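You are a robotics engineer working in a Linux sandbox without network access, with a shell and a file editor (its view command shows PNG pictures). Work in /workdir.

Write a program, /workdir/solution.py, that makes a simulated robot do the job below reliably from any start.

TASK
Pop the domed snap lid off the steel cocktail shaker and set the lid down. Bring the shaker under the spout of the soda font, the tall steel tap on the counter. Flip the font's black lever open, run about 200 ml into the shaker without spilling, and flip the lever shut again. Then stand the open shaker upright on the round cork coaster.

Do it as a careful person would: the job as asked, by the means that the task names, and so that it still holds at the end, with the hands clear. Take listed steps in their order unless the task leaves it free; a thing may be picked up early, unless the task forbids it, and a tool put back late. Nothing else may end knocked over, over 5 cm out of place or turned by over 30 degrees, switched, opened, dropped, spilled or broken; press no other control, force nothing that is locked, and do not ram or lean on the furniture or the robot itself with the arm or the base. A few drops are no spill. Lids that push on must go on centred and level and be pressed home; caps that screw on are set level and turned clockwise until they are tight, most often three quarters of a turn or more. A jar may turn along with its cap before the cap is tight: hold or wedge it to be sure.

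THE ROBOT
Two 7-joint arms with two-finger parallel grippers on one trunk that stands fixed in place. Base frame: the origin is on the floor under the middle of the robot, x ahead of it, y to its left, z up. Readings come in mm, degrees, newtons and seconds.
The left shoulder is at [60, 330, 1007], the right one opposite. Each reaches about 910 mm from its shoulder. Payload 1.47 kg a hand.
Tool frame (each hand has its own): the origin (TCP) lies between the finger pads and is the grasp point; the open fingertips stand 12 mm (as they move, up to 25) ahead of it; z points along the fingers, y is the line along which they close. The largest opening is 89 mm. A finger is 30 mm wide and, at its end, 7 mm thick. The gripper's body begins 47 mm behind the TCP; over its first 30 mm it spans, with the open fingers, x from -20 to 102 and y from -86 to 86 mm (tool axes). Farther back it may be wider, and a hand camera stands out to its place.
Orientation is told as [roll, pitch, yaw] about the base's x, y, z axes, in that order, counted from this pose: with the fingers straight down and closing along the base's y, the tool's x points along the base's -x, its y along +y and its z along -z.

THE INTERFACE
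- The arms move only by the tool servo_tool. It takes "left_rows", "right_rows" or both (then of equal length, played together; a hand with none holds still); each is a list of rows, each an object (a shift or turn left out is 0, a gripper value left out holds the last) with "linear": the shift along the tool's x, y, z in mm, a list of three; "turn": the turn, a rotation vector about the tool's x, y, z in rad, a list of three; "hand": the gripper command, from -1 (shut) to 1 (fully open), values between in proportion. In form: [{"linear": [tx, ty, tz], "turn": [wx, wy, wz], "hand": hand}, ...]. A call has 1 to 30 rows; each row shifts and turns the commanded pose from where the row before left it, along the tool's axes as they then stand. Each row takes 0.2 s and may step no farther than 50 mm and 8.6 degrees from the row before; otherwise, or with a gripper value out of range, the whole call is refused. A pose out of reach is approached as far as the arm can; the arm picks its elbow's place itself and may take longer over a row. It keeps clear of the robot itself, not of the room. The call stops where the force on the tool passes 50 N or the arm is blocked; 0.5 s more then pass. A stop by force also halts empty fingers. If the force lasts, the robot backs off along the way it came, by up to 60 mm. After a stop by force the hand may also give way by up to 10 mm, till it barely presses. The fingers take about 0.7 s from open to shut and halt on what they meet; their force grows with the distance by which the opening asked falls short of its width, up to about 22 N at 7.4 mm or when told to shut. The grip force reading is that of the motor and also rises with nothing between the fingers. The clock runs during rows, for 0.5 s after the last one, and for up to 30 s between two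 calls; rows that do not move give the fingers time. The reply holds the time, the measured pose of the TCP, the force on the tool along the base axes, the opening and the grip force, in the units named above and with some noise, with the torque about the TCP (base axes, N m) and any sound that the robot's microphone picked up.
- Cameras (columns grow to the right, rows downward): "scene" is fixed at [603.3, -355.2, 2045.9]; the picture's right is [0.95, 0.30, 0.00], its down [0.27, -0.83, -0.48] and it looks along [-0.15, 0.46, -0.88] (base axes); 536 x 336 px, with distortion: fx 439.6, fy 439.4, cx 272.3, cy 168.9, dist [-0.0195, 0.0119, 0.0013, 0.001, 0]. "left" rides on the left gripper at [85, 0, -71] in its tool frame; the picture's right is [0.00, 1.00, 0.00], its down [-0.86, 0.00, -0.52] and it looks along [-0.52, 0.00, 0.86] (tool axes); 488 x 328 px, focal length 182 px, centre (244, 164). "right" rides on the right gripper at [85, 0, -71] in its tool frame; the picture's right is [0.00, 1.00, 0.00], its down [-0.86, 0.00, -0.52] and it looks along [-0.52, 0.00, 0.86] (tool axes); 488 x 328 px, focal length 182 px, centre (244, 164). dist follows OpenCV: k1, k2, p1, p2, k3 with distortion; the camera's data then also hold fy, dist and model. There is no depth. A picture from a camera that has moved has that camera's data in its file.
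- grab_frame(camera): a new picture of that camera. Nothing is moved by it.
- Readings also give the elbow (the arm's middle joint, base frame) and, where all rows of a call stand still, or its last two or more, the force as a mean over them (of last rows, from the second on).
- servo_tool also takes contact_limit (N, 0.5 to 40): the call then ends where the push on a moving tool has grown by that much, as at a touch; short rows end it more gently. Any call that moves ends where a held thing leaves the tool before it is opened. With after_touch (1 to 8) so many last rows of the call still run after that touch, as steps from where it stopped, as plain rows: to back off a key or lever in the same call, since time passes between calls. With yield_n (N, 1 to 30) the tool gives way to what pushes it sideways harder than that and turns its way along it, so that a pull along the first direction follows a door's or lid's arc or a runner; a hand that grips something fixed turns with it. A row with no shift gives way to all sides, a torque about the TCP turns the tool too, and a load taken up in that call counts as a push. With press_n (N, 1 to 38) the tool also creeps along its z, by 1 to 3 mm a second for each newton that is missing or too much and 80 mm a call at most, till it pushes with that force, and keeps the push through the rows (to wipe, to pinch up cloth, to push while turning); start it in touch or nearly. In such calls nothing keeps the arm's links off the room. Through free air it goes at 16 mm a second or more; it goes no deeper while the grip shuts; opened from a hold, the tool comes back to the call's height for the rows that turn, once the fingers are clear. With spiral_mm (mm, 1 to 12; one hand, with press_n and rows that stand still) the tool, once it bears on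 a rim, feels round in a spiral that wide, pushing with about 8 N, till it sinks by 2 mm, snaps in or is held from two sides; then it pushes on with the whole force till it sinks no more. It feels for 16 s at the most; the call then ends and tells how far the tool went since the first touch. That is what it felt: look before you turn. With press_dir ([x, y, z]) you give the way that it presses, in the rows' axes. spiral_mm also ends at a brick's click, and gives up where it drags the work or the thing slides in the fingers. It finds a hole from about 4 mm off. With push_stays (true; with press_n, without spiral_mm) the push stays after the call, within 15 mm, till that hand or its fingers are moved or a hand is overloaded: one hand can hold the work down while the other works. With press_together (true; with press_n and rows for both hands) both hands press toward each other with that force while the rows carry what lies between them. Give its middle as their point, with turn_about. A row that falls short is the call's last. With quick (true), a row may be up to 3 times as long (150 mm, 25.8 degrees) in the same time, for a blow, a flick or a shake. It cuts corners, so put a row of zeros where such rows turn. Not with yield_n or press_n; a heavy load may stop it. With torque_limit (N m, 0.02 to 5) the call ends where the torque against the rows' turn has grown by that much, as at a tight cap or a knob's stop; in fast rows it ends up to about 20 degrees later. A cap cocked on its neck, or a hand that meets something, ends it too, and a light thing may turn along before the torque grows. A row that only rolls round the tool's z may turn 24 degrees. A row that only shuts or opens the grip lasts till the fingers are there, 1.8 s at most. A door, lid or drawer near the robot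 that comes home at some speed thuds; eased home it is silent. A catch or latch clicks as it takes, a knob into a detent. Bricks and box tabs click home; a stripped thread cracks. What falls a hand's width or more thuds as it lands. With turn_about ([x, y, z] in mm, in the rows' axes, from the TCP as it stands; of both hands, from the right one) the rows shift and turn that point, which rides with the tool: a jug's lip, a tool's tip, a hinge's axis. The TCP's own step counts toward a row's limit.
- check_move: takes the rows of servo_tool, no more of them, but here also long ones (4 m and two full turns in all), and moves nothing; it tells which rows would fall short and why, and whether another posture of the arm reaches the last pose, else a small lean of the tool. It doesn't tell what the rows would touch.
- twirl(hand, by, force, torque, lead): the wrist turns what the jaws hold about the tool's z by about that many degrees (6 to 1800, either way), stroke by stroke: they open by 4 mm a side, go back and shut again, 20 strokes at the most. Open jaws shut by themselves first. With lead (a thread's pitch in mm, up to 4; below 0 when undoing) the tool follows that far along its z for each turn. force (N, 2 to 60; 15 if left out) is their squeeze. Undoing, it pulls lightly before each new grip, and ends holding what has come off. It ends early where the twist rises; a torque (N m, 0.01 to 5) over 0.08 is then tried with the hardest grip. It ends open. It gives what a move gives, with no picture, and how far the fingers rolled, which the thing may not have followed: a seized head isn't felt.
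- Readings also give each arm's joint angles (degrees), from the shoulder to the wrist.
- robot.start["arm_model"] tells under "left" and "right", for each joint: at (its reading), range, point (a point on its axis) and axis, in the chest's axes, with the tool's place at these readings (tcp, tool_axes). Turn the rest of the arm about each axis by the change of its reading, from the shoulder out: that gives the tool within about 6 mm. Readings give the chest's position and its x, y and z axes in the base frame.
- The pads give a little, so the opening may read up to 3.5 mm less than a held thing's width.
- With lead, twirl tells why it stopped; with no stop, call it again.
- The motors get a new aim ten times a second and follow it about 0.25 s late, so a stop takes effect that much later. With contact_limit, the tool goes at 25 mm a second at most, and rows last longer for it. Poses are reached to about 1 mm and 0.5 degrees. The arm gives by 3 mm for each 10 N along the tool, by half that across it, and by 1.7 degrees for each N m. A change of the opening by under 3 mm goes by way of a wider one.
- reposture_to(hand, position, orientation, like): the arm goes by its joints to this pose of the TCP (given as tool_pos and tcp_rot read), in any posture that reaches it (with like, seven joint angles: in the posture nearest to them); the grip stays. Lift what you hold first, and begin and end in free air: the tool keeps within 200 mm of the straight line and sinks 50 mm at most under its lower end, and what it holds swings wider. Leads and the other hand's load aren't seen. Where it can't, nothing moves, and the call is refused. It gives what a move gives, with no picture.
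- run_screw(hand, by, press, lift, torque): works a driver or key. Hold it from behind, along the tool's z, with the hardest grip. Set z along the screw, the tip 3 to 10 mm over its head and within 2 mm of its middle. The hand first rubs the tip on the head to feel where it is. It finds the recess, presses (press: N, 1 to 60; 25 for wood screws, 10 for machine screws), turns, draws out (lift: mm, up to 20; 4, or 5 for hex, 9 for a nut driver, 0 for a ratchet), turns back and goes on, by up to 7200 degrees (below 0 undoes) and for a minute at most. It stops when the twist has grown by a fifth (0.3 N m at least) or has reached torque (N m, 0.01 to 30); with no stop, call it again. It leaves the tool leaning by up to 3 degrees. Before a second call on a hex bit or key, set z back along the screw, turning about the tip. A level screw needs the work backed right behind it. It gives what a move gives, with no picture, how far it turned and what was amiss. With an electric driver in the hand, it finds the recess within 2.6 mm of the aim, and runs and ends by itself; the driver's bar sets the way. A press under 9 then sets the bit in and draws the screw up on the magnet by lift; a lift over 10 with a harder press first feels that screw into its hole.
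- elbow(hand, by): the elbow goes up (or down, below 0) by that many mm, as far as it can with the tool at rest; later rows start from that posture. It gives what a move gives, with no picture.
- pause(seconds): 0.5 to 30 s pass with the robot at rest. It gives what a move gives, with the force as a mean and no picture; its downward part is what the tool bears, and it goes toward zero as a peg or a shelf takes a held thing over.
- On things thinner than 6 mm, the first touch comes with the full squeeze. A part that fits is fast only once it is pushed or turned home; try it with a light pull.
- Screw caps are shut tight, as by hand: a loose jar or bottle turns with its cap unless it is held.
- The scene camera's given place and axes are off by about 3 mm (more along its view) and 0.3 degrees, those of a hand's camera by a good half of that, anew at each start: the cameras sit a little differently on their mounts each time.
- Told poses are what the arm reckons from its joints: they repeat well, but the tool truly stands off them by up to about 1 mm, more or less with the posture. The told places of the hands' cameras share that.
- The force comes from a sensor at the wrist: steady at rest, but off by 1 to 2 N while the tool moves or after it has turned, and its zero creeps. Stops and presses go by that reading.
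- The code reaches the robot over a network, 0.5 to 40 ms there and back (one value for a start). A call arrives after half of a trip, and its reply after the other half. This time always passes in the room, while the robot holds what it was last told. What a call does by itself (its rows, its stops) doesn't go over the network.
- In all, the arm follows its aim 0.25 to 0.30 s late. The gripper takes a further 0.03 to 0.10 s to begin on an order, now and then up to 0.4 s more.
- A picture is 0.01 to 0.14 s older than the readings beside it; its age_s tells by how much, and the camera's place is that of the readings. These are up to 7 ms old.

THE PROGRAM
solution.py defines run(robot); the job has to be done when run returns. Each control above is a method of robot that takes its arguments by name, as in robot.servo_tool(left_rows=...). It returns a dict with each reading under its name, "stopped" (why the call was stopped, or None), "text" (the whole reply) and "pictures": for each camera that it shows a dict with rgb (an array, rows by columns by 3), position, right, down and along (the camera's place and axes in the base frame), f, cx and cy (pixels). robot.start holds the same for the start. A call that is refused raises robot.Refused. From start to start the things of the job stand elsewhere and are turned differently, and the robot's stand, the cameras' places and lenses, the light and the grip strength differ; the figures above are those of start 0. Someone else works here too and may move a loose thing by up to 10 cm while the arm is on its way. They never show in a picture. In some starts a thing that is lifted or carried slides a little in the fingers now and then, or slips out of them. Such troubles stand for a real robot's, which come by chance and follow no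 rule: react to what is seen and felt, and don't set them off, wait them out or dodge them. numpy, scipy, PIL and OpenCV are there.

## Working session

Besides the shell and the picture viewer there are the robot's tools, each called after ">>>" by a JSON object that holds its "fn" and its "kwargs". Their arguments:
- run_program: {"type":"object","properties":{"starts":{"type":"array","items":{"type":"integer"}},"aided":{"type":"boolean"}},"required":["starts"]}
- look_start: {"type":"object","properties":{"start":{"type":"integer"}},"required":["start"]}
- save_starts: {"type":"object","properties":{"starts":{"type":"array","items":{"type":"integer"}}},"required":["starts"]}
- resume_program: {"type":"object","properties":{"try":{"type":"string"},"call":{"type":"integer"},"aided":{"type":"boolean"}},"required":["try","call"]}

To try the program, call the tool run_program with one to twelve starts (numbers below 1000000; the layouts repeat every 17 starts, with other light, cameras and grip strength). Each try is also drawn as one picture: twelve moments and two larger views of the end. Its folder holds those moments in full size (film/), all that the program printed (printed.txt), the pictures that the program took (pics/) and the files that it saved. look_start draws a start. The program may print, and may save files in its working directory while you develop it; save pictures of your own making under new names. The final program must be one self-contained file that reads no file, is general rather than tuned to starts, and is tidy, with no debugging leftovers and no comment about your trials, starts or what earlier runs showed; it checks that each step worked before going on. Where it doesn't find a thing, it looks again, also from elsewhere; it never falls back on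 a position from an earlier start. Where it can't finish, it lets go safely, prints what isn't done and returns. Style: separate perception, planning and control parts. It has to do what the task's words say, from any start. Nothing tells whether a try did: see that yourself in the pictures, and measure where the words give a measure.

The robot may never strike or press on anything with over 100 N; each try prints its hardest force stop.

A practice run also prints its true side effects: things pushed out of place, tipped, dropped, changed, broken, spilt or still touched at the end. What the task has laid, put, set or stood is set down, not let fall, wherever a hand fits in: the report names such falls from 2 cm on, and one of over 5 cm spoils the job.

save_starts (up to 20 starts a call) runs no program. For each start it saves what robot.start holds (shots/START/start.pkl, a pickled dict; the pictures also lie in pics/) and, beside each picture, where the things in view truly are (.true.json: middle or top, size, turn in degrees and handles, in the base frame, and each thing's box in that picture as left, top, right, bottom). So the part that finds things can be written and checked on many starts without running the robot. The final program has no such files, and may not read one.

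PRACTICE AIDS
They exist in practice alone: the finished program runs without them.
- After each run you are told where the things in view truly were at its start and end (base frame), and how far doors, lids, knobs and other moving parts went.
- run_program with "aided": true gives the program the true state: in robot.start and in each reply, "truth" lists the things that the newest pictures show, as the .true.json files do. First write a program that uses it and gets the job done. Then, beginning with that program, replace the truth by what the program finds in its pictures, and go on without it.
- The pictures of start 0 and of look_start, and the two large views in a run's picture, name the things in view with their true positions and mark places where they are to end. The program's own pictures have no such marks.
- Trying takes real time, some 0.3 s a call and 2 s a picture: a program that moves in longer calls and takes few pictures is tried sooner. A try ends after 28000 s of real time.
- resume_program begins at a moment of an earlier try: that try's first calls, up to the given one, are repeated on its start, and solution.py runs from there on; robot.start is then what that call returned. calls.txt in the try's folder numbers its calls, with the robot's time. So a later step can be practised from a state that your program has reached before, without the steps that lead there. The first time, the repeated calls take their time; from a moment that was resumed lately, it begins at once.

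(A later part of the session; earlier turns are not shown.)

View /workdir/view/s59.png

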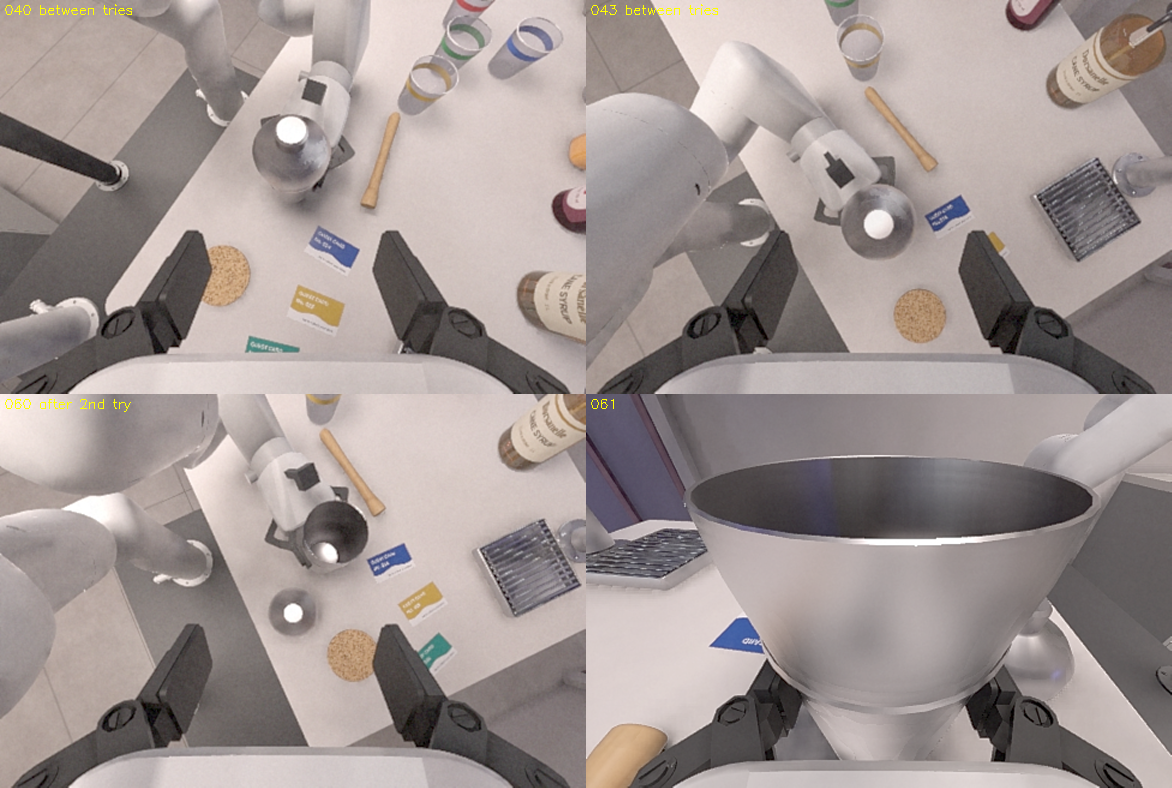

